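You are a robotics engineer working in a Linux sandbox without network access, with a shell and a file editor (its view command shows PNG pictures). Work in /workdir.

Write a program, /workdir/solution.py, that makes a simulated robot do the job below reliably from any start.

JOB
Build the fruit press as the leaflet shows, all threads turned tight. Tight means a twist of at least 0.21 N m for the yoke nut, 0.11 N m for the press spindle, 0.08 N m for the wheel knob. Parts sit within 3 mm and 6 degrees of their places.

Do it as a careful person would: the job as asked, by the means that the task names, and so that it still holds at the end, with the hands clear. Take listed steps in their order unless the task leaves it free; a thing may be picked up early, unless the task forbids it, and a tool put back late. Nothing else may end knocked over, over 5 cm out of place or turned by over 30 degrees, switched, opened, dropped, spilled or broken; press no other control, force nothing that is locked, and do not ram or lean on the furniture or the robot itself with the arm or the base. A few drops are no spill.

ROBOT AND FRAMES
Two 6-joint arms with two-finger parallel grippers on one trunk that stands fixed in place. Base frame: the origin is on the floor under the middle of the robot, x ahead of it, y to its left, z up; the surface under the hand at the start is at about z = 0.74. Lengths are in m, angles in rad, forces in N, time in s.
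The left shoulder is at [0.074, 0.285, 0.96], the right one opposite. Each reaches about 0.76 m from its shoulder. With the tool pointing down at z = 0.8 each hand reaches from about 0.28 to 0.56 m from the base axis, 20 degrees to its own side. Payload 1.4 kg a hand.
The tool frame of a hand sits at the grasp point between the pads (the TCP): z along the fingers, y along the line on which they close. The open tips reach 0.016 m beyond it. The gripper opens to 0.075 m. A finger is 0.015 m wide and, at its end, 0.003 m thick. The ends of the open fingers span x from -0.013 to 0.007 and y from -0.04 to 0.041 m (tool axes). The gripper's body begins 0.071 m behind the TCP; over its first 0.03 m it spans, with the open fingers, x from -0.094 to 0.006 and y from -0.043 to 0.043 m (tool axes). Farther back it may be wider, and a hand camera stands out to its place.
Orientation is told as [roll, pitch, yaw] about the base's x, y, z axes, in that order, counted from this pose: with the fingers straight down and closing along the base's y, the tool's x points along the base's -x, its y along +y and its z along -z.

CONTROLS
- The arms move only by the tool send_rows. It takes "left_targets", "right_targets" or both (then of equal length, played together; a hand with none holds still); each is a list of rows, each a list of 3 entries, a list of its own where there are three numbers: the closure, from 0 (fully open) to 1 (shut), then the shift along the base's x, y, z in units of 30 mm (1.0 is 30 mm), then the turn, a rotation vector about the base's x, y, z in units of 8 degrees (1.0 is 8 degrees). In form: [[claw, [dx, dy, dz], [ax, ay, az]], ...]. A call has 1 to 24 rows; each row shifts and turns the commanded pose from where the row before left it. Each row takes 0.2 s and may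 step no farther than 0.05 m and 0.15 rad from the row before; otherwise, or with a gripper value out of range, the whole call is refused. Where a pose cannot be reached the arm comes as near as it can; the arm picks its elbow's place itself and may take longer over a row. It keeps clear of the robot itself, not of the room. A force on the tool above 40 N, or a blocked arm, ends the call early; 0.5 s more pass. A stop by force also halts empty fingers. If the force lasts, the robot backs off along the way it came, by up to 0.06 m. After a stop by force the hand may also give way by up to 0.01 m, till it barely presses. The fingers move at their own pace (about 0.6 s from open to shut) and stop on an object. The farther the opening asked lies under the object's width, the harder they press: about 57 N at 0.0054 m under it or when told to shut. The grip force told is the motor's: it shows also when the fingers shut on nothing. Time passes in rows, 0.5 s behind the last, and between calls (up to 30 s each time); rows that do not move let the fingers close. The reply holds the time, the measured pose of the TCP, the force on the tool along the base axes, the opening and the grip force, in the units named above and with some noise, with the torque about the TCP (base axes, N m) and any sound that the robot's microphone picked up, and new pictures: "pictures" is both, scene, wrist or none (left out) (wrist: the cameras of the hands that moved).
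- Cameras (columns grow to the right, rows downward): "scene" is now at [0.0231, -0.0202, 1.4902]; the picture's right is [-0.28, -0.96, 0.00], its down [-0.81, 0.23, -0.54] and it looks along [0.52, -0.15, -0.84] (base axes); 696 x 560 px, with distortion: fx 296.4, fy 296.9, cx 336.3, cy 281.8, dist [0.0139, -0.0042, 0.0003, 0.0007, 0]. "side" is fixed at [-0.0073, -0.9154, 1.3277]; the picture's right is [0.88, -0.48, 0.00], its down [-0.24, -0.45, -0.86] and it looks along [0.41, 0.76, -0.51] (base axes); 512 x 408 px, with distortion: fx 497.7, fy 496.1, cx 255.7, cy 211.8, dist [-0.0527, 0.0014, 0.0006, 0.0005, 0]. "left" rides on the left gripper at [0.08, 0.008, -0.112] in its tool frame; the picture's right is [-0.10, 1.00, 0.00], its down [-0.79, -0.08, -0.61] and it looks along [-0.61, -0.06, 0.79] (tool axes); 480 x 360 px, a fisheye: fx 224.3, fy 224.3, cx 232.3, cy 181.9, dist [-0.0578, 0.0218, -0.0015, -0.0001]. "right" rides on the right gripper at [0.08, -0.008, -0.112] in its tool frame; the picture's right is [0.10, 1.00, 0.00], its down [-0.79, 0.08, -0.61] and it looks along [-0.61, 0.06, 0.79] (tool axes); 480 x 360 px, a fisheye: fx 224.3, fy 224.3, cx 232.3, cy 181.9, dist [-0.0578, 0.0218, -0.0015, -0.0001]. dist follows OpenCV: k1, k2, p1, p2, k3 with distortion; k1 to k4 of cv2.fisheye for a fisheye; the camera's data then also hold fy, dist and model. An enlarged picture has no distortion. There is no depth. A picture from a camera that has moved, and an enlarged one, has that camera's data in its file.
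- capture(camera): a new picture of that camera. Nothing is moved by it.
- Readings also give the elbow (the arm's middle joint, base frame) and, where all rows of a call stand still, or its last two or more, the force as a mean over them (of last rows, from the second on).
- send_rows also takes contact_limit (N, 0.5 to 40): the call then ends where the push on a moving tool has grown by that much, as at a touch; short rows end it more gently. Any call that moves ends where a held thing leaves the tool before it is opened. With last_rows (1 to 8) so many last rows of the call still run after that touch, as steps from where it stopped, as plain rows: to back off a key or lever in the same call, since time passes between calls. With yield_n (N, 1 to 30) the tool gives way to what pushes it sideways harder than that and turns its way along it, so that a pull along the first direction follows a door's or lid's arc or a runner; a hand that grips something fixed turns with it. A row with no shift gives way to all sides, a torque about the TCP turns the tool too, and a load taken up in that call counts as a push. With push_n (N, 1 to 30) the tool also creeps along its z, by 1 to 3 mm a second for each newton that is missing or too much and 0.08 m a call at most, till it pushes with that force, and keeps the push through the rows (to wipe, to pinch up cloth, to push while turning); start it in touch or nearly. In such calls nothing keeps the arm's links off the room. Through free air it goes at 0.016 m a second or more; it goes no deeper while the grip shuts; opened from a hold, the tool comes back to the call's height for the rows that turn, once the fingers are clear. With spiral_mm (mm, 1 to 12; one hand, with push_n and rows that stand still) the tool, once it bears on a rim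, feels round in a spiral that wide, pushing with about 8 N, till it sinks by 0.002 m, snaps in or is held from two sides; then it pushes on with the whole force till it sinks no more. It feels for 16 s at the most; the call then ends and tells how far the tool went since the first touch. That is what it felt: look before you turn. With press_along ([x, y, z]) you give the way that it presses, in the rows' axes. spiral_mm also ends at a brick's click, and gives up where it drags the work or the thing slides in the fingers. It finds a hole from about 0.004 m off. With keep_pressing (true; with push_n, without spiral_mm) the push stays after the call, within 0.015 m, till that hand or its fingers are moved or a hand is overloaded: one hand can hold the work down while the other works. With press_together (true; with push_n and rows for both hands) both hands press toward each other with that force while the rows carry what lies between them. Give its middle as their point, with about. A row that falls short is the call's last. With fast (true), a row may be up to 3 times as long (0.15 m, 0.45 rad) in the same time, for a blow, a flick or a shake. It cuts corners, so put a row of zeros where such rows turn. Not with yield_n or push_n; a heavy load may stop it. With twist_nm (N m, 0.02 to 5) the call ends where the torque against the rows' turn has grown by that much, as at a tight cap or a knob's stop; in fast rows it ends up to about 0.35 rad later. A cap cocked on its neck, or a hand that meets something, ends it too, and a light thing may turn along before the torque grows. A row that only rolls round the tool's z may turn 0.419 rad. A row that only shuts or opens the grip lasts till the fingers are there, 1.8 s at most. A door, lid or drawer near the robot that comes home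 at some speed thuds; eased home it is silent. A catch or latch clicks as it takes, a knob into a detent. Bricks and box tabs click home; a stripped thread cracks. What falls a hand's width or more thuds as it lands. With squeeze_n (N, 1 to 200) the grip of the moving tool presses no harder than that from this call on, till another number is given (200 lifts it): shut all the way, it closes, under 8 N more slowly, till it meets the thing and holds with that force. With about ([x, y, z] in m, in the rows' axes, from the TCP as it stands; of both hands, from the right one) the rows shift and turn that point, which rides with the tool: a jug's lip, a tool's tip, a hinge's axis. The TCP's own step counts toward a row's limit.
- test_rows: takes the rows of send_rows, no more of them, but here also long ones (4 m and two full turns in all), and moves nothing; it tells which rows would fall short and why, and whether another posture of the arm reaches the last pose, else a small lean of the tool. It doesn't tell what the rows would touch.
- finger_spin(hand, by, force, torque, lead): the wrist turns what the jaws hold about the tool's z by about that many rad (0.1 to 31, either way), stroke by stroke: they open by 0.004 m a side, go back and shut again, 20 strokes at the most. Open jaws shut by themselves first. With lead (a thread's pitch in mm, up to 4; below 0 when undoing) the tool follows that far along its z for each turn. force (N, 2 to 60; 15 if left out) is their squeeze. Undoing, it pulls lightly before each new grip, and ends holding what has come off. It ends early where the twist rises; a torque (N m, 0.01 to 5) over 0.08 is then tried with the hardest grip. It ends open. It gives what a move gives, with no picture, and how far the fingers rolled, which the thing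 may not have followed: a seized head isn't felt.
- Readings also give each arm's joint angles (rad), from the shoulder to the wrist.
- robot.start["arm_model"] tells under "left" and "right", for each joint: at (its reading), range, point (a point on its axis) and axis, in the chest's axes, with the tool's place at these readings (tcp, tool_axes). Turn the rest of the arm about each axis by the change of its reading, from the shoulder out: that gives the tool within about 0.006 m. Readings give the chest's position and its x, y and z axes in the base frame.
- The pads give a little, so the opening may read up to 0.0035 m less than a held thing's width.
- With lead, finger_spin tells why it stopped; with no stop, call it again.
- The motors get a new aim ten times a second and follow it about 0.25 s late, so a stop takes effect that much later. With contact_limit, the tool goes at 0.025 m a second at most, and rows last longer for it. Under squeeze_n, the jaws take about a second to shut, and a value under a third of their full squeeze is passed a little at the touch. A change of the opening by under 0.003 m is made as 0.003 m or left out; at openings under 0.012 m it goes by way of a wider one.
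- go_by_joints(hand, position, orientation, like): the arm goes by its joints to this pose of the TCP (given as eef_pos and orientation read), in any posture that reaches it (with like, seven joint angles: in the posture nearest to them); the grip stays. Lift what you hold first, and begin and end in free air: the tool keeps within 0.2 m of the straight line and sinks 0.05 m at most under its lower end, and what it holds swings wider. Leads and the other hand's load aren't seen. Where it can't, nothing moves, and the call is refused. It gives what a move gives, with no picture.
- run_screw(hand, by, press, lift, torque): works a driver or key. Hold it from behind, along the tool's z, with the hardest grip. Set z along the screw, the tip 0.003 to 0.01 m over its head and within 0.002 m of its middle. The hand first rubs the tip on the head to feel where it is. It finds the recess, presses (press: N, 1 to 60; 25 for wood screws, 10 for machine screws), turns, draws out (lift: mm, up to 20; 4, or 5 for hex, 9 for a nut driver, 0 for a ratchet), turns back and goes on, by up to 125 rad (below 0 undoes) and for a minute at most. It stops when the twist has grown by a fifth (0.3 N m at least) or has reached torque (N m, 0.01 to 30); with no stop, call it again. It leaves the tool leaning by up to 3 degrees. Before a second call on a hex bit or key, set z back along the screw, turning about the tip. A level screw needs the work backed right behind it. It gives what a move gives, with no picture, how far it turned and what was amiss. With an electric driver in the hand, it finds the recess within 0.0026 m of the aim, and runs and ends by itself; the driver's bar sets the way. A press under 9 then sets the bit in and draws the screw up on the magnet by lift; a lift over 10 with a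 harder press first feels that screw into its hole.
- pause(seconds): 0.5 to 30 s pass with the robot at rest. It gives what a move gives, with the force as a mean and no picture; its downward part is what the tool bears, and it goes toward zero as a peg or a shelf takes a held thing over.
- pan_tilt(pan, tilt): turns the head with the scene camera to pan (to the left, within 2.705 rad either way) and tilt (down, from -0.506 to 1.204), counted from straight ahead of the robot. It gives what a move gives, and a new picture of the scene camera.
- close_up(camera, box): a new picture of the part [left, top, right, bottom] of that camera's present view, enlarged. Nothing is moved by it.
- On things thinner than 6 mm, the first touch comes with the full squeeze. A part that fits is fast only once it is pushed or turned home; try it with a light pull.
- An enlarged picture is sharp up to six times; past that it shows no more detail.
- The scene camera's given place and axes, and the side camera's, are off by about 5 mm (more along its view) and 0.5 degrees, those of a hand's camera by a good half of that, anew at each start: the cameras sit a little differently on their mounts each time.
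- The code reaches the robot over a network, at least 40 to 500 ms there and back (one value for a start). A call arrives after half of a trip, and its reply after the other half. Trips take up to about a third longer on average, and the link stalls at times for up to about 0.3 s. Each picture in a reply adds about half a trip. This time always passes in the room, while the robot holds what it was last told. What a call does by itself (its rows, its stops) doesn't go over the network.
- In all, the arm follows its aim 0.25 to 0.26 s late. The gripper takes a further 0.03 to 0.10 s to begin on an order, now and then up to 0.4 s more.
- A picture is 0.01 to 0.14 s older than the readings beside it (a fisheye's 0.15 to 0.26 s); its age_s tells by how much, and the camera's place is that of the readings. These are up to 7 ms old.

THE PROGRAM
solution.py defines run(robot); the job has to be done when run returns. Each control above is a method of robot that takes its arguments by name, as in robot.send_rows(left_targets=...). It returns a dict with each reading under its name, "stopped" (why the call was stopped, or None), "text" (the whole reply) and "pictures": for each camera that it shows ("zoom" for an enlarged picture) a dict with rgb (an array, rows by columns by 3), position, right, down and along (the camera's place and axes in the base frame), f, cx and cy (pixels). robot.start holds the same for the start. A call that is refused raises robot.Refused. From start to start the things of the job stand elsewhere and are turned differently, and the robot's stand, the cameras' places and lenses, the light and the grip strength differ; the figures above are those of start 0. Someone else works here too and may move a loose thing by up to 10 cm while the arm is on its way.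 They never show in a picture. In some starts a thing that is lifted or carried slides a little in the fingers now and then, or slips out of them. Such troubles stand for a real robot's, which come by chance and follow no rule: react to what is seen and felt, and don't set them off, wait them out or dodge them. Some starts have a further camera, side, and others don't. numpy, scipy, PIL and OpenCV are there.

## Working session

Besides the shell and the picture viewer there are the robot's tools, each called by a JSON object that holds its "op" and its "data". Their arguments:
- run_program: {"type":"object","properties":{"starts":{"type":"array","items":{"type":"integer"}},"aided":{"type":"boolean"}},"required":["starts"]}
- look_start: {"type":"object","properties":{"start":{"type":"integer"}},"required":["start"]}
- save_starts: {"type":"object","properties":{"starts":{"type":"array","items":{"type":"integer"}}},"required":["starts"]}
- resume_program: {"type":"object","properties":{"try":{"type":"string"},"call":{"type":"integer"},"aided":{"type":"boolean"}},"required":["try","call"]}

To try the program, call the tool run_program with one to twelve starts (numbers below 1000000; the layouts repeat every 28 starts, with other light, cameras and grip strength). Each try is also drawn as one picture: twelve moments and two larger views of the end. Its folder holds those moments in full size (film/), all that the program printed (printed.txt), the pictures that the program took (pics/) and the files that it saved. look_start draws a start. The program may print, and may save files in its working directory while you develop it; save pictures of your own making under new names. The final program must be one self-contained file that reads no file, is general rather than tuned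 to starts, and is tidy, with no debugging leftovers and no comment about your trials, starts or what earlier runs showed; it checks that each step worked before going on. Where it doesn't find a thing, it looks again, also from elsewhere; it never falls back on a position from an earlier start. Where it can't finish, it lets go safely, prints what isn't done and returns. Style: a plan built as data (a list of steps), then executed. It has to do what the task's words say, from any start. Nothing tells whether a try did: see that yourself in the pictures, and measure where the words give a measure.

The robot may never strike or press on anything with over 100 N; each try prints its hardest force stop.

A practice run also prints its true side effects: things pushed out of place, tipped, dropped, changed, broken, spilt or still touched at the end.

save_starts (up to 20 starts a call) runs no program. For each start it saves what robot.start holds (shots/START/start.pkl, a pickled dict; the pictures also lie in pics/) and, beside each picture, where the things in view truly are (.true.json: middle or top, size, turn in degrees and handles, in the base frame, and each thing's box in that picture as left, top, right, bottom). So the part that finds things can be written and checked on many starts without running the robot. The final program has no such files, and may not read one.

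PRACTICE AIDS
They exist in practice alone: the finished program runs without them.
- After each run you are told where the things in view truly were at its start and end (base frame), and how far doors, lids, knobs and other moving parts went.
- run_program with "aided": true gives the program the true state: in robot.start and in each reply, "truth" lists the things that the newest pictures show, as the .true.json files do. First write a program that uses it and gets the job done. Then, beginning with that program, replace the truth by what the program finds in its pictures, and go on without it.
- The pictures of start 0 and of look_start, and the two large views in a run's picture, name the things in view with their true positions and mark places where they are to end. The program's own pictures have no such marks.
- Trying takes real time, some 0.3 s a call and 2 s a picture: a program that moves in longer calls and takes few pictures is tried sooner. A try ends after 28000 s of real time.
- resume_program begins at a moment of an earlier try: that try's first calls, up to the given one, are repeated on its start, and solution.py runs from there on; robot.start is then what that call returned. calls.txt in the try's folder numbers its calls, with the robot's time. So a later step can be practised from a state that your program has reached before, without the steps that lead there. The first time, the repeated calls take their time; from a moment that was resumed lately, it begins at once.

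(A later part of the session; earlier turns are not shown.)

```bash
cd /workdir; cat src/h_arm.py; cat src/k_plan.py; cat src/c_parts.py
```

```text
# ---------------------------------------------------------------- the hand

PAD = np.array([0.5, 0, -10]) * MM      # the middle of the pads
WIDEST = 75 * MM
FINGER_SECTIONS = ((-16, 4, 2.8), (0, 17, 5), (12, 29, 8), (30, 47, 14), (70, 95, 26))     # z, back edge, thickness
FINGER_OUTLINE = np.array([(35, 0, 28), (25.1, 0, 14), (17.8, 0, 2), (9.2, 0, -8), (4, 0, -13.6), (-7, 0, -13.6),
                           (-7, 2.7, -13.6), (-7, 3.7, -8), (-7, 5, -1), (-7, 6.2, 6), (-7, 7.7, 14), (-7, 11.9, 24)])


def finger_shape(side):
    return Shape([hull([(x, side * y, z) for z, back, thickness in pair for x in (-7, back) for y in (0, thickness)])
                  for pair in zip(FINGER_SECTIONS, FINGER_SECTIONS[1:])])


FINGERS = {side: finger_shape(side) for side in (-1, 1)}
FINGER_TIPS = {side: Shape(FINGERS[side].solids[:1]).cloud(2.5 * MM) for side in (-1, 1)}
FINGER_BACKS = {side: Shape(FINGERS[side].solids[1:]).cloud(6 * MM) for side in (-1, 1)}
PALM = Shape([prism(rectangle(100, 86), 70, 101, place=at(44), show=''), prism(30, 101, 190, place=at(44), show='')])
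PALM_CLOUD = np.vstack([PALM.cloud(9 * MM), Shape([prism(rectangle(34, 44), 108, 140, place=at(-86))]).cloud(7 * MM)])


def hand_clouds(opening):
    """Points on the fingertips, and on the rest of the hand."""
    tips, backs = (np.vstack([cloud[side] + [0, side * opening / 2, 0] for side in cloud])
                   for cloud in (FINGER_TIPS, FINGER_BACKS))
    return tips, np.vstack([backs, PALM_CLOUD])


# ---------------------------------------------------------------- an arm

class Calibration:
    """Where a hand truly is at given motor angles: a Kalman filter on the arm's errors, fed by the hand's camera."""
    OFFSET, PLAY, SCALE, DRIFT, STAND, TOOL = (slice(6 * k, 6 * k + 6) for k in range(6))
    MIDDLE, PIVOT = np.array([0, 0.3, 1.5, 1.2, 0, 0]), pose((0.45, -0.1, TABLE_Z))
    WANDER = np.array([2, 2.5, 3, 4, 4, 4]) * 1e-3

    def __init__(self, hand):
        self.hand, self.last, self.looks = hand, self.MIDDLE, 0
        self.errors = np.zeros(36)
        self.errors[self.PLAY] = -0.004
        self.covariance = np.diag(np.r_[np.array([1.2, 1.2, 1.5, 2.5, 2.5, 2.5]) * DEG, [0.004] * 6, [0.008] * 6,
                                        self.WANDER, doubt((6, 6, 1.5), (0.1, 0.1, 0.5)), doubt(1, 0.3)] ** 2)

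    def _stand(self):
        return self.PIVOT @ offset(self.errors[self.STAND]) @ inv(self.PIVOT)

    def _true(self, joints):
        e = self.errors
        return joints + e[self.OFFSET] + e[self.DRIFT] + e[self.SCALE] * (joints - self.MIDDLE)

    def pose_at(self, joints):
        return self._stand() @ forward(self.hand, self._true(joints)) @ offset(self.errors[self.TOOL])

    def joints_for(self, T):
        true = inverse(self.hand, inv(self._stand()) @ T @ inv(offset(self.errors[self.TOOL])))
        return true - (self._true(true) - true) / (1 + self.errors[self.SCALE])

    def freedom(self, motors, sides):
        """Readies the filter for a picture; gives how far the hand may be from where it is thought to be."""
        kept = np.ones(36)
        kept[self.DRIFT] = 0.9 * np.exp(-norm(motors - self.last) / 0.6)
        self.errors, self.covariance, self.last = self.errors * kept, self.covariance * np.outer(kept, kept), motors
        self.covariance[self.DRIFT, self.DRIFT] += np.diag(self.WANDER ** 2 * (1 - kept[self.DRIFT] ** 2))
        joints = motors + self.errors[self.PLAY] * sides
        T = self.pose_at(joints)
        J = np.kron(np.eye(2), T[:3, :3].T) @ jacobian(self.hand, self._true(joints))
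        self._rates = np.hstack([J, J * sides, J * (joints - self.MIDDLE), J, adjoint(inv(T) @ self.PIVOT), np.eye(6)])
        return Freedom(T, np.linalg.cholesky(self._rates @ self.covariance @ self._rates.T
                                             + np.diag(doubt(0.1, 0.03) ** 2)))

    def learn(self, sides, free, amounts, covariance):
        """Takes in the fit of the freedom that was given out last."""
        gain = self.covariance @ self._rates.T @ inv(free.spread).T
        seen = free.motion(amounts) @ free.pivot
        for _ in range(2):
            miss = twist_of(inv(self.pose_at(self.last + self.errors[self.PLAY] * sides)) @ seen)
            self.errors = self.errors + gain @ np.linalg.solve(free.spread, miss)
        self.covariance = self.covariance - gain @ (np.eye(6) - covariance) @ gain.T
        self.looks += 1


class Blocked(Failed):
    """A move ended early."""


class FellShort(Blocked):
    """The arm could not follow the way that it was told."""


class Arm:
    """Moves one arm. Friction and play make each joint trail its command on the side it last moved from."""
    FRICTION = np.array([5, 15, 12, 9, 7, 7]) * 1e-3        # rad
    STIFFNESS = np.array([80, 80, 80, 10, 10, 10])          # N m / rad
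    BACK_OFF = np.array([6, 8, 8, 10, 10, 10]) * 1e-3       # rad

    def __init__(self, robot, hand):
        self.robot, self.hand, self.calibration = robot, hand, Calibration(hand)
        self.sides, self.closure, self.parked, self.mount_known = np.zeros(6), 0.0, False, False
        self.held = self.held_width = None      # the thing in the hand, and its width between the pads
        self.hold = self.first_hold = None      # its pose in the hand: as last seen, and as it was taken
        self.take(robot.start)
        self.target = self.farthest = self.joints
        self.aim = self.unladen_aim = forward(hand, self.motors)        # the command, with and without a load's sag
        self.lens = View(robot.start['pictures'][hand])
        self.mount = inv(self.aim) @ self.lens.pose

    def take(self, reply):
        roll, pitch, yaw = reply[f'{self.hand}_orientation']
        self.motors = inverse(self.hand, pose(reply[f'{self.hand}_eef_pos'], rz(yaw) @ ry(pitch) @ rx(roll)))
        self.opening = reply[f'{self.hand}_width']
        self.force, self.moment = (np.array(reply[f'{self.hand}_{name}']) for name in ('force', 'moment'))
        return reply

    @property
    def play(self):
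        return self.calibration.errors[Calibration.PLAY]

    @property
    def joints(self):
        return self.motors + self.play * self.sides

    @property
    def pose(self):
        return self.calibration.pose_at(self.joints)

    @property
    def emptied(self):
        """Whether the thing that it held has slipped out."""
        return self.held is not None and self.opening < self.held_width - 4.5 * MM

    def joints_for(self, T):
        return self.calibration.joints_for(T)

    def _rows(self, command, fast):
        """The rows from the present aim to the pose at these motor angles."""
        goal = forward(self.hand, np.clip(command, JOINT_LOW - [0, 0, 0.1, 0, 0, 0], JOINT_HIGH))
        shift, turn = goal[:3, 3] - self.aim[:3, 3], rlog(goal[:3, :3] @ self.aim[:3, :3].T)
        count = int(max(norm(shift) / 0.0495, norm(turn) / 0.149) / (3 if fast else 1)) + 1
        self.aim, self.unladen_aim = goal, pose(self.unladen_aim[:3, 3] + shift, rexp(turn) @ self.unladen_aim[:3, :3])
        return [[self.closure, (shift / count / 0.03).tolist(), (turn / count / (8 * DEG)).tolist()]] * count

    def _command(self, joints, lead=0.0):
        return joints + (self.FRICTION - self.play) * self.sides + lead

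    def lead_for(self, joints, force):
        """How far the commands have to lead these joint angles for the hand to push with that force."""
        return jacobian(self.hand, joints)[:3].T @ force / self.STIFFNESS

    def _send(self, rows, **options):
        for first in range(0, len(rows), 24):
            reply = self.take(self.robot.send_rows(**{f'{self.hand}_targets': rows[first:first + 24]}, **options))
            if reply['stopped'] or 'out of reach' in reply['text']:
                goal = self.calibration.pose_at(self.target)
                self.resume(1.0)
                self.unladen_aim = self.aim
                if reply['stopped']:
                    self.take(self.robot.pause(seconds=1))
                    raise Blocked(f"the {self.hand} arm {reply['stopped']}")
                if self.miss(goal) > 0.015:
                    raise FellShort(f'the {self.hand} arm falls short')
                return

    def resume(self, share):
        """After a move through free air: takes the place where the arm came to rest as that of its command."""
        self.aim = blend(self.aim, forward(self.hand, self._command(self.joints)), share)
        self.target = self.farthest = self.joints
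        if not self.held:
            self.unladen_aim = self.aim

    def relax(self):
        """Stays in place, but neither pushes nor bears a load any longer."""
        self.aim, self.target, self.farthest = self.unladen_aim, self.joints, self.joints
        self.follow([self.joints])

    def _rest(self):
        return [self.closure, [0, 0, 0], [0, 0, 0]]

    def follow(self, path, exact=True, lead=0.0, still=0, jaws=None, **options):
        """Goes through these joint angles, after setting the jaws. lead is added to the commands, to bear a force."""
        rows, self.parked = [], False
        if jaws is not None:
            self.set_opening(jaws)
            rows.append(self._rest())
        for joints in path:
            sides = np.where((joints - self.farthest) * self.sides < -0.002, -self.sides, self.sides)
            sides = np.where(sides == 0, np.sign(joints - self.target), sides)
            self.farthest = np.where((joints - self.farthest) * sides > 0, joints, self.farthest)
            turned, self.sides = (sides != self.sides).any(), sides
            if turned and exact:
                rows += self._rows(self._command(self.target, lead), options.get('fast'))
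            rows += self._rows(self._command(joints, lead), options.get('fast'))
            self.target = joints
        self._send(rows + [self._rest()] * still, **options)

    def straight(self, T, step=0.02, start=()):
        """The joint angles along a straight way to T from the last target, or from the end of the path start."""
        start = self.calibration.pose_at([self.target, *start][-1])
        twist = twist_of(inv(start) @ T)
        count = int(max(norm(twist[:3]) / step, norm(twist[3:]) / 0.1)) + 1
        path = self.joints_for(np.array([blend(start, T, (k + 1) / count) for k in range(count)]))
        if joint_room(path[-1]) < -0.05:
            raise Failed(f'the {self.hand} arm does not reach that far')
        return list(path[joint_room(path) >= -0.05])

    def line_up(self, T, height, step):
        """The joint angles from T straight up by that height, or as far as the arm reaches."""
        heights = np.linspace(0, height, int(np.ceil(height / step - 1e-6)) + 1)
        line = self.joints_for(np.array([raised(T, z) for z in heights]))
        return list(line[:1 + np.argmax(np.r_[joint_room(line[1:]), -1] < 0)])

    def lift(self, height, step=8 * MM):
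        self.follow(self.line_up(self.calibration.pose_at(self.target), max(height, 0), step)[1:], still=1)

    def run_up(self, T):
        """The last two steps to T, such that each joint arrives the way it will go on when the hand is lowered."""
        joints = self.joints_for(T)
        onward = self.joints_for(raised(T, -0.01)) - joints
        sides = np.where(np.abs(onward) > 0.002, np.sign(onward), [1, 1, 1, -1, -1, 1])
        return [joints - sides * self.BACK_OFF, joints]

    def miss(self, T):
        """How far the pads, and what they hold, are from where they would be with the hand at T."""
        points = np.vstack([PAD, apply(self.hold, self.held.kind.shape.skin[::9])]) if self.held else PAD[None]
        return norm(apply(self.pose, points) - apply(T, points), axis=1).max()

    def arrive(self, path, T):
        """Goes along the path and on to T, which is in free air."""
        self.follow([*path, *self.run_up(T)], exact=False, still=1)
        self.resume(0.4 if self.miss(T) < 2.5 * MM else 0.8)

    def descent(self, T, height):
        """The joint angles from that height over T slowly down to T."""
        line = self.line_up(T, height, 3 * MM)
        return [self.run_up(self.calibration.pose_at(line[-1]))[0], *line[::-1]]

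    def come_down(self, T, height=12 * MM):
        """Goes to that height over T, and from there down to T."""
        descent = self.descent(T, height)
        top, now = self.calibration.pose_at(descent[1]), self.calibration.pose_at(self.target)
        below = top[2, 3] - now[2, 3]
        way = self.line_up(now, below, max(6 * MM, below / 4))[1:] if below > 4 * MM else []
        self.follow([*way, *self.straight(top, start=way[-1:])[:-1], *descent], still=1)

    def settle(self, T, tolerance, tries=2):
        """Brings the hand to T, which is in free air, till it is within the tolerance."""
        for _ in range(tries):
            if self.miss(T) > tolerance:
                self.come_down(T)
                self.resume(0.3 if self.miss(T) < 2.5 * MM else 0.7)

    def set_opening(self, opening):
        """Takes effect with the next move."""
        self.closure = float(np.clip(1 - opening / WIDEST, 0, 1))

    def jaws(self, opening):
        self.set_opening(opening)
        self._send([self._rest()])

    def cloud(self, opening=None):
        """Points all over the hand and what it holds."""
        held = [apply(self.hold, self.held.kind.shape.skin)] if self.held else []
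        return np.vstack([*hand_clouds(opening or self.opening), *held])

    def screens(self):
        """The hand itself, which hides a part of its camera's view."""
        T = self.pose
        return [Item(PALM, T, rides=True)] + [Item(FINGERS[side], T @ pose((0, side * self.opening / 2, 0)), rides=True)
                                              for side in FINGERS]

    def picture(self, points, half):
        """A picture of the hand's camera: the whole, or an enlarged one of that many px around these points."""
        if points is None:
            view = View(self.robot.capture(camera=self.hand)['pictures'][self.hand])
        else:
            self.lens.pose = self.pose @ self.mount
            pixels, room = self.lens.project(points), np.array([165, 150]) - half
            middle = np.clip((pixels.min(0) + pixels.max(0)) / 2, self.lens.centre - room, self.lens.centre + room)
            box = np.r_[middle - half, middle + half].tolist()
            view = View(self.robot.close_up(camera=self.hand, box=box)['pictures']['zoom'])
        view.pose = self.pose @ self.mount
        return view

    def find_fingers(self):
        """Measures how the camera sits on the hand, by the outline of the fingers."""
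        self.jaws(0.07)
        view = self.picture(np.array([apply(self.pose, (0, side * 0.04, 0)) for side in FINGERS]), 80)
        outlines = [Item(Shape([wire((FINGER_OUTLINE + [0, self.opening / MM / 2, 0]) * [1, side, 1])]), self.pose)
                    for side in FINGERS]
        camera = freedom(view.pose, (2, 2, 3), 0.2)
        fit = Fit(view, outlines, camera).search()
        if min(item.match for item in outlines) > 0.55:
            self.mount, self.mount_known = inv(self.pose) @ fit.moved(camera) @ view.pose, True


# ---------------------------------------------------------------- the plan

@dataclass
class Step:
    text: str
    things: list
    places: list                # each thing goes to one of these that is still free; with none, to within reach


def make_plan(world):
    """The steps of the leaflet, in its order."""
    def places(support, poses, gates_mm, thread=None):
        return [Place(support, local, tuple(np.array(gates_mm) * MM), thread) for local in poses]
    base, sieve, spindle = world.base, world.sieve, world.spindle
    pocket_depth, cap_top = SIEVE_TOP - SIEVE_FLOOR, DISH_FLOOR + SIEVE_FLOOR + BLOCK_TOP - CAP_SOCKET + CAP_HEIGHT
    pockets = places(sieve, around(10, at(STAVE_RING, z=SIEVE_FLOOR)), [(STAVE_LENGTH, 4), (pocket_depth, 1)])
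    studs = places(base, around(2, at(POST_X, z=NUT_SEAT)), [(NUT_LEAD_IN, 1.2)],
                   Thread(0.21, (STUD_TOP - NUT_LEAD_IN - NUT_SEAT) * MM, 1.5 * MM))
    spindle_thread = Thread(0.11, (POST_SHOULDER + BUSH_TOP - THREAD_FOOT - SPINDLE_LEAD_IN - cap_top) * MM, 4 * MM)
    knob_thread = Thread(0.08, (SPINDLE_TOP - KNOB_LEAD_IN - HEX_TOP - HUB_TOP) * MM, 1.5 * MM)
    return [
        Step('stand the base where the hands reach over it', [base], []),
        Step('lay the sieve in the dish', [sieve], places(base, [at(z=DISH_FLOOR)], [(4.1, 1.5)])),
        Step('stand the ten staves in the pockets', world.staves, pockets),
        Step('set the hoop over the staves', [world.hoop],
             places(sieve, [at(z=SIEVE_FLOOR + STAVE_LENGTH - HOOP_SKIRT)], [(HOOP_SKIRT, 1.5)])),
        Step('lower the block into the basket', [world.block],
             places(sieve, [at(z=SIEVE_FLOOR)], [(STAVE_LENGTH + 3, 3), (pocket_depth, 2.5)])),
        Step('set the cap on the block', [world.cap],
             places(world.block, [at(z=BLOCK_TOP - CAP_SOCKET)], [(CAP_SOCKET, 1)])),
        Step('lay the yoke on the posts', [world.yoke],
             places(base, [at(z=POST_SHOULDER)], [(STUD_TOP - POST_SHOULDER, 0.6)])),
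        Step('screw the two nuts tight', world.nuts, studs),
        Step('screw the spindle down tight', [spindle],
             places(base, [at(z=cap_top)], [(THREAD_FOOT + SPINDLE_LEAD_IN, 1)], spindle_thread)),
        Step('set the wheel on the spindle', [world.wheel],
             places(spindle, [at(z=HEX_TOP)], [(SPINDLE_TOP - HEX_TOP, 2.5), (SQUARE_TOP - HEX_TOP, 0.6)])),
        Step('screw the knob tight', [world.knob],
             places(spindle, [at(z=HEX_TOP + HUB_TOP)], [(KNOB_LEAD_IN, 1.2)], knob_thread))]


def run(robot):
    job = Job(robot)
    plan = make_plan(job.world)
    try:
        job.prepare()
        for step in plan:
            job.do(step)
    except (Failed, robot.Refused) as trouble:
        print(f'Stopped: {trouble}.')
    job.retire()
    undone = [step.text for step in plan if job.left(step)]
    print('Not done: ' + '; '.join(undone) if undone else 'The press is built.')


# ---------------------------------------------------------------- the parts (mm)

POST_X, POST_SHOULDER, STUD_TOP, DISH_FLOOR = 94.2, 142.0, 172.0, 22.0
SIEVE_FLOOR, SIEVE_TOP, STAVE_RING, STAVE_LENGTH = 3.0, 18.0, 50.0, 76.0
HOOP_SKIRT, BLOCK_TOP, CAP_SOCKET, CAP_HEIGHT, YOKE_TOP, BUSH_TOP = 12.0, 84.0, 13.5, 17.0, 16.0, 24.0
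THREAD_FOOT, HEX_FOOT, HEX_TOP, SQUARE_TOP, SPINDLE_TOP, WHEEL_TOP = 33.5, 64.2, 82.5, 94.8, 108.0, 12.1
HUB_TOP, RACK_FLOOR, HOLDER_FLOOR, NUT_SEAT = 13.0, 8.0, 7.5, 156.5
NUT_LEAD_IN, SPINDLE_LEAD_IN, KNOB_LEAD_IN = 6.0, 3.7, 5.0

# log(red / green) and log(blue / green), less the table's; how far they may stray; how pale they may get
COLOURS = {'table': (0, 0, 0.12, 0), 'cream': (0.14, -0.23, 0.07, 0.7), 'steel': (0.12, -0.13, 0.05, 0.8),
           'green': (-0.42, -0.25, 0.2, 0.5), 'wood': (0.41, -0.52, 0.11, 0.55), 'brown': (0.42, -0.33, 0.12, 0.6),
           'copper': (0.62, -0.55, 0.14, 0.4), 'brass': (0.32, -1.1, 0.17, 0.35), 'red': (1.4, -0.3, 0.3, 0.45),
           'black': (0.1, -0.1, 0.12, 0.7)}


def around(count, place, phase=0.0):
    """Copies of a place, evenly turned about z."""
    return [at(R=rz(phase + 2 * np.pi * k / count)) @ place for k in range(count)]


def base_shape():
    """Which of its two like sides bears the spout is left open."""
    solids = [prism(79.8, 18.5, 33, 75.1, show='tT'), prism(75.1, 3, DISH_FLOOR, show='t')]
    solids += [prism(rectangle(4.4, 11), DISH_FLOOR, 25.6, place=place, show='tb')
               for place in around(4, at(64.4), np.pi / 4)]
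    for side in around(2, at()):
        solids += [prism(5, 0, 22, place=side @ at(0, -80, 17, rx(np.pi / 2)), show=''),
                   prism(rectangle(31.4, 28.5), 0, 20.8, place=side @ at(93.7), show='tb'),
                   prism(7.4, 20.8, POST_SHOULDER, place=side @ at(POST_X)),
                   prism(3.8, POST_SHOULDER, STUD_TOP, place=side @ at(POST_X), show='ts')]
    return Shape(solids)


def sieve_shape():
    side = np.array([[45.6, 12.4], [54.4, 12.4]])
    wedge = np.vstack([side, (side * [1, -1] @ rz(np.pi / 5)[:2, :2].T)[::-1]])
    walls = ((57.4, 55.9, SIEVE_TOP, 'tbsT'), (55.9, 54.4, 16.4, 'T'), (45.6, 44.1, 16.4, 'tb'), (44.1, 42.6, SIEVE_TOP, 'tTBS'))
    return Shape([prism(60.4, 0, SIEVE_FLOOR, show='t')]
                 + [prism(polygon(10, outer), SIEVE_FLOOR, top, polygon(10, inner), show=show)
                    for outer, inner, top, show in walls]
                 + [prism(wedge, SIEVE_FLOOR, 17, place=place, show='t') for place in around(10, at())])


def rack_shape():
    return Shape([prism(rectangle(95.7, 272.4), 0, RACK_FLOOR, show='b'),
                  prism(rectangle(46.5, 272.4), RACK_FLOOR, 23.7, show='ts')]
                 + [prism(rectangle(14.9, 272.4), RACK_FLOOR, 23.7, place=place, show='ts')
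                    for place in around(2, at(40.4))])


def yoke_shape():
    bar = prism(rectangle(214.3, 26), 0, YOKE_TOP)
    bar.mark(4.4, around(2, at(POST_X, z=YOKE_TOP)))
    return Shape([bar, prism(12.6, YOKE_TOP, BUSH_TOP, 8.8, show='tbsT')])


def spindle_shape():
    return Shape([prism(5.8, 0, THREAD_FOOT, show='bs'), prism(6.9, THREAD_FOOT, HEX_FOOT, show='s'),
                  prism(polygon(6, 10.8), HEX_FOOT, HEX_TOP), prism(rectangle(9, 9), HEX_TOP, SQUARE_TOP),
                  prism(2.4, SQUARE_TOP, SPINDLE_TOP)])


def wheel_shape():
    return Shape([prism(45.8, 0, WHEEL_TOP, 36.1), prism(rectangle(20, 20), 0, HUB_TOP, rectangle(10.2, 10.2))]
                 + [prism(rectangle(26.5, 7.2), 2.9, 9.5, place=place, show='tb') for place in around(4, at(23.2))])


def pinch(x, y, z, axis_deg, width):
    """A place for the pads: a frame between them whose y is the closing line, and the width there."""
    return at(x, y, z, rz((axis_deg - 90) * DEG)), width * MM


@dataclass(eq=False)
class Kind:
    """What is known of a part before it is seen."""
    name: str
    shape: Shape
    colours: tuple
    looks: int               # turns about z at which it looks the same; 0 where it is round
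    folds: int               # turns about z at which it fits the hand and its place
    pinches: tuple = ()
    twins: int = 1           # further turns at which it looks much the same
    rests: tuple = ()        # how it may be turned after a fall
    makeshifts: tuple = ()   # pinches that only do for bringing it to where it is taken anew
    topples: bool = False    # whether it stands badly on the bare table


ON_ITS_SIDE = (ry(np.pi / 2),)
BASE = Kind('base', base_shape(), ('cream', 'green', 'steel'), 2, 2,
            tuple(pinch(*77.5 * heading(angle * DEG)[:2], 31, angle, 4.7) for angle in range(30, 151, 10)), 2)
SIEVE = Kind('sieve', sieve_shape(), ('steel',), 10, 10, (pinch(STAVE_RING, 0, 11, 0, 14.8), pinch(STAVE_RING, 0, 14, 0, 14.8)))
STAVE = Kind('stave', Shape([prism(rectangle(7.8, 23.6), 0, STAVE_LENGTH)], (0.48, 0.3)), ('wood',), 2, 2,
             (pinch(0, 0, 70, 0, 8),), rests=tuple(turn(lean * DEG) for turn in (ry, rx) for lean in (90, 72, 50, 25)),
             makeshifts=(*(pinch(x, 0, 68, 90, 23.6) for x in (0, 4, 6.5)), *(pinch(0, y, 68, 0, 8) for y in (8, 14))),
             topples=True)
HOOP = Kind('hoop', Shape([prism(polygon(10, 58.4), HOOP_SKIRT, 14.9, polygon(10, 45.6), show='tTB'),
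                           prism(polygon(10, 58.4), 0, HOOP_SKIRT, polygon(10, 55), show='bs')]),
            ('steel',), 10, 10, (pinch(52.2, 0, 13, 0, 12.7),))
BLOCK = Kind('block', Shape([prism(40.1, 0, 13.5), prism(13.8, 13.5, BLOCK_TOP)]), ('wood',), 0, 24,
             (pinch(0, 0, 76, 0, 27.6),), rests=(ry(110.5 * DEG),))
CAP = Kind('cap', Shape([prism(17.2, 0, CAP_HEIGHT)]), ('copper',), 0, 24, (pinch(0, 0, 12, 0, 34.2),), rests=ON_ITS_SIDE)
YOKE = Kind('yoke', yoke_shape(), ('green', 'brass'), 2, 2, (pinch(0, 0, 11, 90, 26),), rests=(rx(np.pi / 2),),
            makeshifts=(pinch(0, 0, 23, 0, 25.2), pinch(28, 0, 12, 90, 26), pinch(45, 0, 12, 90, 26)))
NUT = Kind('nut', Shape([prism(8, 0, 3.4, show=''), prism(14.6, 3.4, 15.5, 4.2, show='tbsT')], (0.41, 0.31)),
           ('brass',), 0, 24, (pinch(0, 0, 10.5, 0, 29.6),), rests=ON_ITS_SIDE)
SPINDLE = Kind('spindle', spindle_shape(), ('steel',), 2, 6, (pinch(0, 0, 75, 0, 21.6),), 12, (ry(85.5 * DEG),),
               (pinch(0, 0, 75, 30, 23.5),), topples=True)
WHEEL = Kind('wheel', wheel_shape(), ('red',), 4, 4, (pinch(29, 29, 11, 45, 9.7),))
KNOB = Kind('knob', Shape([prism(9, 0, 2.5, show=''), prism(13.2, 2.5, 14.8), prism(9.1, 13.8, 14.8, show='t')],
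                          (0.31, 0.23)), ('black',), 0, 24, (pinch(0, 0, 10.5, 0, 26.4),), rests=ON_ITS_SIDE)
RACK = Kind('rack', rack_shape(), ('brown', 'wood'), 2, 2)
HOLDER = Kind('holder', Shape([prism(rectangle(59.2, 59.2), 0, HOLDER_FLOOR, show='tb'),
                               prism(15.7, HOLDER_FLOOR, 33.4, 6.4, show='tbsT')]), ('brown',), 4, 4)

LEAST_MATCH = {BASE: 0.45, RACK: 0.5, SIEVE: 0.5, HOOP: 0.6, BLOCK: 0.7, YOKE: 0.7, HOLDER: 0.5, WHEEL: 0.55, CAP: 0.78,
               NUT: 0.62, KNOB: 0.72, STAVE: 0.7, SPINDLE: 0.6}      # share of edges that have to be in a picture
RACK_SLOTS = [at(row, 55 * k, RACK_FLOOR) for row in (-28.1, 28.1) for k in range(-2, 3)]
```

```bash
cd /workdir; cat src/i_planner.py; cat dev/xscrew2.py
```

```text
# ---------------------------------------------------------------- planning moves

@dataclass
class Thread:
    torque: float               # N m that count as tight
    travel: float               # from where it starts to where it is tight
    pitch: float


@dataclass(eq=False)
class Place:
    """Where a thing is to go."""
    support: Thing              # None for the table
    local: np.ndarray           # the pose there
    gates: tuple = ()           # where the thing enters something on its way down: height over the place, and play
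    thread: Thread = None

    @property
    def pose(self):
        return self.support.pose @ self.local if self.support else self.local

    @property
    def slack(self):
        play = min([play for _, play in self.gates], default=0) / MM
        if self.thread:
            return doubt((0.4, 0.4, 2), (0.7, 0.7, 2))
        return doubt((play / 2, play / 2, 0.4), (1.5, 1.5, 1)) if self.support else ON_TABLE

    @property
    def entry(self):
        """Where the thing is set down; a threaded one goes on from there by turning."""
        return raised(self.pose, self.thread.travel if self.thread else 0)


@dataclass
class Grasp:
    arm: Arm
    pose: np.ndarray            # of the hand
    turn: float                 # of the pinch about the thing's z, a multiple of its fold
    width: float                # of the thing between the pads
    gap: float                  # beside it, for each finger on its way in and out
    cost: float
    firm: bool                  # or a makeshift

    @property
    def opening(self):
        return self.width + 2 * self.gap


@dataclass
class Move:
    take: Grasp
    give: Grasp
    place: Place
    cost: float

    @property
    def fold(self):
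        """How the thing will be turned in its place."""
        return at(R=rz(self.give.turn - self.take.turn))


def cheapest(options):
    return min(filter(None, options), key=lambda option: option.cost, default=None)


def turned_about(T, centre, angle):
    """The pose T, turned about the upright through the centre."""
    return pose(centre, rz(angle)) @ pose(-centre) @ T


class Planner:
    TILTS = np.arange(-70, 71, 10) * DEG                    # of the hand on a thing, about the closing line
    GAPS = ((10 * MM, 0.0), (6 * MM, 0.4), (3.5 * MM, 1.5))     # and their costs
    TRAVEL_HEIGHTS = (0.11, 0.05)                           # of an empty hand, and of a load
    LEAST_ROOM, SPARE_HEIGHT, HANDOVER_COST = 0.03, 0.016, 3.0
    TUCKED = np.array([-0.15, 1.2, 1.35, 0.0])              # the joints between azimuth and roll
    BENDING, WELL_BENT = np.array([0, -0.5, 1, -0.5, 0, 0]), 0.8    # how the elbow bends under a steady hand, and how far

    def __init__(self, world, arms):
        self.world, self.arms = world, arms
        self.whim, self.chance = 0.0, np.random.default_rng(0)      # after a mishap, whim makes it try another way

    @staticmethod
    def arm_clear(arm, joints, terrain):
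        elbow, knuckle, wrist = chain(arm.hand, joints)[1][2:5]
        return terrain.clear(np.vstack([np.linspace(elbow, knuckle, 7)[2:], wrist]), 45)

    def hand_fits(self, arm, T, opening, terrain):
        tips, rest = hand_clouds(opening)
        return (terrain.clear(apply(T, tips), 2, 0.5) and terrain.clear(apply(T, rest), 4, 2)
                and self.arm_clear(arm, arm.joints_for(T), terrain))

    @staticmethod
    def rise(points, terrain, margin=8):
        """How far the points have to be lifted to be clear of everything."""
        return max(0.0, margin * MM - terrain.above(points, margin).min())

    def headroom(self, arm, T, cloud, terrain):
        """How high over T the hand is well clear of everything, as far as it reaches."""
        heights = np.linspace(0, self.rise(apply(T, cloud), terrain, 15), 24)
        room = joint_room(arm.joints_for(np.array([raised(T, height) for height in heights])))
        return heights[np.argmax(np.r_[room[1:], -1] < 0.02)]

    @staticmethod
    def holding(arm, T, grasp):
        """The pose of the hand at which the thing in it is at T; a round thing may be turned any way."""
        hand = T @ inv(arm.hold)
        return hand if arm.held.kind.looks else turned_about(hand, T[:3, 3], yaw_of(grasp.pose @ inv(hand)))

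    def sweep(self, arm, T, centre, way, limit=3.3):
        """How far the hand can turn from T about the upright through the centre, that way round."""
        angles = np.arange(0.1, limit, 0.1)
        room = joint_room(arm.joints_for(np.array([turned_about(T, centre, way * angle) for angle in angles])))
        return 0.1 * np.argmax(np.r_[room, -1] < self.LEAST_ROOM)

    def grasps(self, kind, T, terrain, rise, threaded=False, only=None):
        """For each arm and way to hold a thing at T, the best grasp from which the hand can rise that far."""
        styles = list(itertools.product(kind.pinches + kind.makeshifts, (0, np.pi) if kind.looks else (0,), self.TILTS))
        firm = len(styles) * len(kind.pinches) // len(kind.pinches + kind.makeshifts)
        holds = np.array([frame @ at(R=rz(flip) @ ry(-tilt)) @ pose(-PAD) for (frame, _), flip, tilt in styles])
        poses = T @ np.array(around(kind.folds, at()))[:, None] @ holds
        lean = np.arccos(np.clip(poses[..., 2, 2], -1, 1))
        found = {}
        for arm in self.arms:
            joints = arm.joints_for(poses)
            room, spare = (np.minimum(joint_room(joints), joint_room(arm.joints_for(pose(UP * height) @ poses)))
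                           for height in (rise, rise + self.SPARE_HEIGHT))
            costs = (lean / (25 * DEG)) ** 2 + 0.1 * joints[..., 5] ** 2 * (not threaded)
            costs += sum(0.15 / (free.clip(0, 0.5) + 0.05) for free in (room, spare))
            costs += self.whim * self.chance.random(costs.shape)
            for fold, style in sorted(zip(*np.nonzero((room > self.LEAST_ROOM) & (lean < 62 * DEG))), key=costs.item):
                hand, cost, width = poses[fold, style], costs[fold, style], styles[style][0][1]
                best = found.get((arm, style))
                if (best and best.cost <= cost) or (only is not None and (arm, style) not in only):
                    continue
                cost += (style >= firm) * (1 + 0.01 * (style - firm))
                if threaded:
                    stroke = self.sweep(arm, hand, T[:3, 3], -1)
                    cost += 3.3 - stroke if stroke >= 1.2 else np.inf
                for gap, more in self.GAPS:
                    if cost + more < (best.cost if best else np.inf) and self.hand_fits(arm, hand, width + 2 * gap, terrain):
                        found[arm, style] = Grasp(arm, hand, 2 * np.pi * fold / kind.folds, width, gap, cost + more, style < firm)
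                        break
        return found

    def grasps_at(self, thing, T, without, threaded=False, only=None):
        """The grasps on a thing at T, given the terrain without it."""
        shape = thing.kind.shape
        rise = self.rise(apply(T, shape.skin), without)
        return self.grasps(thing.kind, T, Terrain(without.heights, [(shape, T)]), rise, threaded, only)

    def turning_grasp(self, thing):
        grasp = cheapest(self.grasps_at(thing, thing.pose, self.world.terrain([thing]), True).values())
        if not grasp:
            raise Failed(f'no hand gets at the {thing.name}')
        return grasp

    @staticmethod
    def pair(takes, gives, place):
        return cheapest(Move(take, gives[key], place, take.cost + gives[key].cost)
                        for key, take in takes.items() if key in gives)

    def stops(self, thing, without, spacing=0.045):
        """Free places where a thing can stand for a while."""
        shape = thing.kind.shape
        spots = ground_grid(spacing)
        spots = spots[self.world.room_around(spots) > 0.05]
        turns = np.arange(4) * np.pi / 4 if thing.kind.folds == 2 else [0]
        places = [Place(None, flat(x, y, turn)) for x, y, _ in spots for turn in turns]
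        places = [place for place in places if without.clear(apply(place.pose, shape.skin), 18, -1)
                  and self.world.room_around(apply(place.pose, shape.skin)).min() > 0.025]
        homes = [home for home in self.world.homes(thing) if without.clear(apply(home.pose, shape.skin * 0.8), 0, -3)]
        return homes + places

    def choose_end(self, stave):
        """Of a stave that lies, either end may become the top: takes the one that is easier to get at."""
        def cost(T):
            takes = self.grasps_at(stave, T, without).values()
            return min([take.cost + (tilt_of(inv(T) @ take.pose) / (25 * DEG)) ** 2 for take in takes], default=np.inf)
        without = self.world.terrain([stave])
        stave.local = min(stave.local, stave.local @ at(z=STAVE_LENGTH, R=ry(np.pi)), key=cost)

    def move(self, thing, places):
        """The next move that brings a thing to one of the places, straight or by a stop where it is taken anew; or None."""
        if thing.kind is STAVE and not thing.support:
            self.choose_end(thing)
        without = self.world.terrain([thing])
        takes = self.grasps_at(thing, thing.pose, without)
        gives = {place: {key: grasp for key, grasp in self.grasps_at(thing, place.entry, without, bool(place.thread)).items()
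                         if grasp.firm} for place in places}
        ends = [grasp for grasps in gives.values() for grasp in grasps.values()]
        if not ends:
            raise Failed(f'no hand gets at the place of the {thing.name}')
        if not takes:
            return None
        best = cheapest(self.pair(takes, gives[place], place) for place in places)
        easiest = cheapest(takes.values()), cheapest(ends)
        if not best or best.cost > sum(grasp.cost for grasp in easiest) + self.HANDOVER_COST + 1.5:
            stops = self.stops(thing, without)

            def handy_for(grasps):
                return sorted(stops, key=lambda stop: (stop.support is None) * 0.1 + max(
                    abs(norm(stop.pose[:2, 3] - SHOULDER[grasp.arm.hand][:2]) - 0.36) for grasp in grasps))
            for count, stop in enumerate(handy_for(easiest)[:16] + handy_for(easiest[:1])[:50]):
                if best and count >= 16:
                    break
                there = self.grasps_at(thing, stop.pose, without)
                first = self.pair(takes, there, stop)
                second = cheapest(self.pair(there, gives[place], place) for place in places)
                if first and second:
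                    first.cost += second.cost + self.HANDOVER_COST + 3 * (thing.kind.topples and stop.support is None)
                    best = cheapest([best, first])
        return best

    def touches(self, thing, terrain):
        """Ways to set the fingertips on top of a thing, the most upright first."""
        kind, gap, found = thing.kind, 6 * MM, []
        spots = apply(thing.pose, [(fold @ kind.pinches[0][0])[:3, 3] for fold in around(kind.folds, at())])
        spots = np.unique(spots.round(4), axis=0)
        tips, rest = hand_clouds(2 * gap)
        for arm, spot, roll, lean in itertools.product(self.arms, spots, (0, 90 * DEG, -90 * DEG), np.arange(0, 66, 5) * DEG):
            R = rz(bearing(spot - SHOULDER[arm.hand])) @ ry(-lean) @ rz(roll)
            ends = tips @ R.T
            T = pose(spot - ends[ends[:, 2] < ends[:, 2].min() + 0.5 * MM].mean(0), R)
            T = raised(T, -terrain.above(apply(T, tips), 1).min())
            joints = arm.joints_for(np.array([T, raised(T, self.SPARE_HEIGHT)]))
            room = joint_room(joints).min()
            if room > self.LEAST_ROOM and terrain.clear(apply(T, rest), 3, 1) and self.arm_clear(arm, joints[0], terrain):
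                cost = (lean / (25 * DEG)) ** 2 + abs(roll) + 0.3 / (min(room, 0.5) + 0.05) + self.whim * self.chance.random()
                found.append(Grasp(arm, T, 0, 0, gap, cost, False))
        return sorted(found, key=lambda touch: touch.cost)

    def slide(self, thing):
        """A touch and a shift that draw a thing over the table to where it is easier to take."""
        def trouble(shift):
            takes = self.grasps_at(thing, shifted(thing.pose, shift), without).values()
            return min([take.cost + 3 * (not take.firm) for take in takes], default=99) + 25 * norm(shift)
        without, skin = self.world.terrain([thing]), apply(thing.pose, thing.kind.shape.skin[::3])
        touches = self.touches(thing, self.world.terrain()) if skin[:, 2].max() < TABLE_Z + 0.03 else []
        options, shares = [], np.linspace(0, 1, 6)[1:]
        for length, angle in itertools.product((0.03, 0.06, 0.1), np.arange(12) * np.pi / 6) if touches else ():
            shift = length * heading(yaw_of(thing.pose) + angle)
            if (self.world.room_around(thing.middle + shift) > 0.03
                    and all(without.clear(skin + share * shift, 2, -2) for share in shares)):
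                touch = next((touch for touch in touches[:12] if all(
                    joint_room(touch.arm.joints_for(T)) > self.LEAST_ROOM and self.hand_fits(touch.arm, T, touch.opening, without)
                    for T in (shifted(touch.pose, share * shift) for share in shares))), None)
                options += [(trouble(shift), touch, shift)] if touch else []
        best = min(options, key=lambda option: option[0], default=None)
        if not best or best[0] > trouble(np.zeros(3)):
            raise Failed(f'no hand gets the {thing.name} to its place')
        return best[1:]

    def move_aside(self, thing, keep_free, goal):
        """A move that takes a thing off the ground that these shapes cover, to where it is handy for the goal."""
        without = self.world.terrain([thing])
        takes = self.grasps_at(thing, thing.pose, without)
        shoulder = min(SHOULDER.values(), key=lambda shoulder: norm(shoulder - goal))
        stops = sorted(self.stops(thing, Terrain(without.heights, keep_free), 0.025),
                       key=lambda stop: abs(norm(stop.pose[:2, 3] - shoulder[:2]) - 0.33)
                       + 0.3 * norm(stop.pose[:3, 3] - thing.pose[:3, 3]))
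        after = Terrain(without.heights, keep_free[-1:])
        for stop in stops:
            move = self.pair(takes, self.grasps_at(thing, stop.pose, after, only=takes), stop)
            if move and move.cost < cheapest(takes.values()).cost + 4:
                return move
        raise Failed(f'there is no room for the {thing.name}')

    def site(self):
        """Where to pull the base so that the hands reach over it, and what lies in the way."""
        world = self.world
        start, outline = world.base.pose, apply(world.base.pose, BASE.shape.cloud(8 * MM)) * [1, 1, 0] + UP * TABLE_Z
        near_rack = min(HANDS, key=lambda hand: norm(SHOULDER[hand] - world.rack.middle))
        loose = [thing for thing in world.located([world.base, world.rack, world.holder])]
        fixed = world.terrain([world.base, *loose], walls=False)
        skins = {thing: apply(thing.pose, thing.kind.shape.skin[::3]) * [1, 1, 0] + UP * TABLE_Z for thing in loose}
        footprint = Terrain(0 * world.floor, [(BASE.shape, start)])

        def reach_cost(point):
            away = {hand: norm(point[:2] - SHOULDER[hand][:2]) for hand in HANDS}
            return 40 * max(0, min(away.values()) - 0.385) + 15 * max(0, away[near_rack] - 0.41)
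        best = (reach_cost(start[:3, 3]) - 0.4, start, [])
        for angle in yaw_of(start) + np.r_[30:151:5, 210:331:5] * DEG:
            in_way = set()
            for shift in np.outer(np.arange(0.01, 0.3, 0.01), heading(angle)):
                if world.room_around(start[:3, 3] + shift) < 0.07 or not fixed.clear(outline + shift, 15, -1):
                    break
                in_way |= {thing for thing in loose if not footprint.clear(skins[thing] - shift, 15, -1)}
                cost = reach_cost(start[:3, 3] + shift) + 2 * norm(shift) + sum(
                    0.1 + 10 * thing.kind.shape.radius for thing in in_way)
                if cost < best[0]:
                    best = (cost, shifted(start, shift), [thing for thing in loose if thing in in_way])
        return best[1:]

    def pull(self, goal):
        """A grasp on the base's rim, on the side toward the goal."""
        base, terrain = self.world.base, self.world.terrain()
        shift = goal[:3, 3] - base.pose[:3, 3]
        options = []
        for pinch_place in itertools.product(BASE.pinches, around(2, at())):
            (frame, width), side = pinch_place
            askew = abs(wrap(bearing(apply(base.pose @ side, frame[:3, 3]) - base.pose[:3, 3]) - bearing(shift)))
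            if askew < 16 * DEG:
                rim = Kind('rim', BASE.shape, (), 1, 1, ((side @ frame, width),))
                ends = self.grasps(rim, goal, self.world.terrain([base], [(BASE.shape, goal)]), 0.03)
                move = self.pair(self.grasps(rim, base.pose, terrain, 0.03), ends, None)
                options += [(move.cost + 10 * askew, move.take)] if move else []
        if not options:
            raise Failed('no hand gets at the rim of the press base')
        return min(options, key=lambda option: option[0])[1]

    def outlook(self, arm, point, side=0.0):
        """A pose well over everything from which the hand's camera looks at the point, turned about that far aside."""
        terrain, cloud = self.world.terrain(), np.vstack(hand_clouds(WIDEST))
        turns = sorted(np.arange(-180, 180, 20) * DEG, key=lambda turn: abs(turn - side))
        for turn, height, tilt in itertools.product(turns, (0.22, 0.17, 0.26), (0, 20 * DEG, -20 * DEG)):
            R = rz(bearing(point - SHOULDER[arm.hand]) + turn) @ ry(-tilt)
            ray = R @ arm.mount[:3, 2]
            T = pose(point + ray * height / ray[2], R)
            joints = arm.joints_for(T)
            if (joint_room(joints) > 0.1 and terrain.clear(apply(T, cloud), 45 if arm.calibration.looks < 2 else 20)
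                    and self.arm_clear(arm, joints, terrain)):
                return T
        return None

    def route(self, arm, T, opening=None):
        """Joint angles that lead to T: straight up, across above everything, and straight down."""
        terrain, begin = self.world.terrain(), arm.calibration.pose_at(arm.target)
        cloud = arm.cloud(opening)
        if joint_room(arm.joints_for(T)) < -0.03:
            raise Failed(f'the {arm.hand} arm does not reach that far')
        far = norm(T[:2, 3] - begin[:2, 3]) > 0.05

        def upward(end, cloud, margin, spare):
            points = apply(end, cloud)
            needed = self.rise(points, terrain, margin)
            wanted = max(needed + spare, far * (TABLE_Z + self.TRAVEL_HEIGHTS[bool(arm.held)] - points[:, 2].min()))
            line = np.array(arm.line_up(end, wanted, 2 * MM))
            heights = np.array([arm.calibration.pose_at(joints)[2, 3] for joints in line]) - end[2, 3]
            height = heights[(joint_room(line) > 0.08) | (heights < needed + MM)].max()
            return arm.line_up(end, max(height - 0.1 * MM, 0), 0.02) if height >= needed - 2 * MM else None

        def across(corners, margin):
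            path = []
            for a, b in zip(corners, corners[1:]):
                ends = [forward(arm.hand, joints) for joints in (a, (a + b) / 2, b)]
                steps = [twist_of(inv(A) @ B) for A, B in zip(ends, ends[1:])]
                count = int(sum(max(norm(step[:3]) / 0.042, norm(step[3:]) / 0.13) for step in steps)) + 1
                fine = np.linspace(a, b, 3 * count + 1)[1:] if norm(b - a) else []
                if not all(terrain.clear(apply(arm.calibration.pose_at(joints), cloud), margin, margin - 2)
                           and self.arm_clear(arm, joints, terrain) for joints in fine):
                    return None
                path += list(fine[2::3])
            return path

        for margin, spare in itertools.product((15, 8, 3), (0.0, 0.05, 0.11, 0.2)):
            up, down = upward(begin, arm.cloud(), margin, spare), upward(T, cloud, margin, spare)
            for share in (0, 0.2, 0.4, 0.7, 1) if up and down else ():
                corners = [end + self.BENDING * far * max(0, self.WELL_BENT - end[2]) for end in (up[-1], down[-1])]
                corners = [end + share * (np.r_[end[0], self.TUCKED, end[5]] - end) for end in corners]
                path = across([up[-1], *corners, down[-1]], margin)
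                if path is not None:
                    return up[1:], path + down[::-1] * (len(down) > 1 or not path)
        raise Failed(f'the {arm.hand} arm finds no clear way')
from wrap import *
prod=Job.screw
def xs(job,thing,place,grasp,start):
    if thing.kind is not KNOB: return prod(job,thing,place,grasp,start)
    save('xscrew',(thing,place,grasp,start))
    arm=grasp.arm; axis=place.pose[:3,3]; first=thing.pose; h0=first[2,3]-axis[2]
    for d in range(3,22,3):
        arm.follow(arm.straight(raised(start,-d*MM),3*MM),still=1); h=arm.pose[2,3]-start[2,3]; log('AT probe',d,round(h*1e3,1))
        if -h<d*MM-6*MM: break
    h+=h0
    stroke=np.pi/3*min(3,job.planner.sweep(arm,start,axis,-1)//(np.pi/3)); log('AT stroke',stroke,'h',h)
    def path(a0,a1,z0,z1,step):
        n=int(abs(a1-a0)/step)+1
        return arm.joints_for(np.array([raised(turned_about(start,axis,-a),z-h0) for a,z in zip(np.linspace(a0,a1,n+1)[1:],np.linspace(z0,z1,n+1)[1:])]))
    def ang(): return wrap(yaw_of(start@inv(arm.pose))-1.5)+1.5
    def where(t):
        log('AT',t,f'h {(arm.pose[2,3]-start[2,3]+h0)*1e3:.1f} yaw {np.degrees(ang()):.1f} M {arm.moment[2]:.2f} F',fmt(arm.force,0),f'w {arm.opening*1e3:.1f}')
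        assert abs(arm.opening-grasp.width)<5*MM,'lost'
    behind=0; dz=(1.5 if thing.kind is SPINDLE else .6)*MM*stroke/np.pi
    for k in range(36):
        press=3*MM*(k<3)
        arm.jaws(0); where(f'grip {k}')
        try: arm.follow(path(0,stroke,h-press,h-dz-press,.14),exact=False,twist_nm=1.5*place.thread.torque); where(f'turned {k}')
        except Blocked:
            where('blocked'); a=ang(); a0=a; n=0
            while a<stroke+.1 and n<30:
                arm.follow(path(a,a+.035,h-dz*a/stroke,h-dz*a/stroke,.06),exact=False,still=2); a+=.035; n+=1; where(f'a {a:.2f}')
                if abs(arm.moment[2])>(.4 if thing.kind is SPINDLE else 1.2) or 'crack' in G['last']['text']:
                    thing.tight=True; break
            if thing.tight:
                thing.put(raised(turned_about(first,axis,-ang()-behind),h-h0),place.support,doubt((.4,.4,2),(.7,.7,45 if thing.kind is SPINDLE else 2))); save('tight',(thing,place,grasp,start)); return
        behind+=stroke; h-=dz
        start=raised(start,grasp.pose[2,3]-start[2,3]); T=raised(start,h-h0); arm.follow([*path(stroke,0,h+6*MM,h+6*MM,.41)[:-1],*arm.descent(T,6*MM)],exact=False,fast=True,jaws=grasp.opening,still=1); arm.settle(T,3*MM)
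        thing.put(raised(turned_about(first,axis,-behind),h-h0),place.support,doubt((.2,.2,1.5),(.4,.4,4)))
        job.look(arm,[thing],apply(thing.pose,thing.kind.shape.skin))
        if thing.shown: h=thing.pose[2,3]-axis[2]
        log('AT seen',k,thing.shown,round(h*1e3,1))
        assert h>-12*MM
    raise KeyError('never tight')
Job.screw=xs
```

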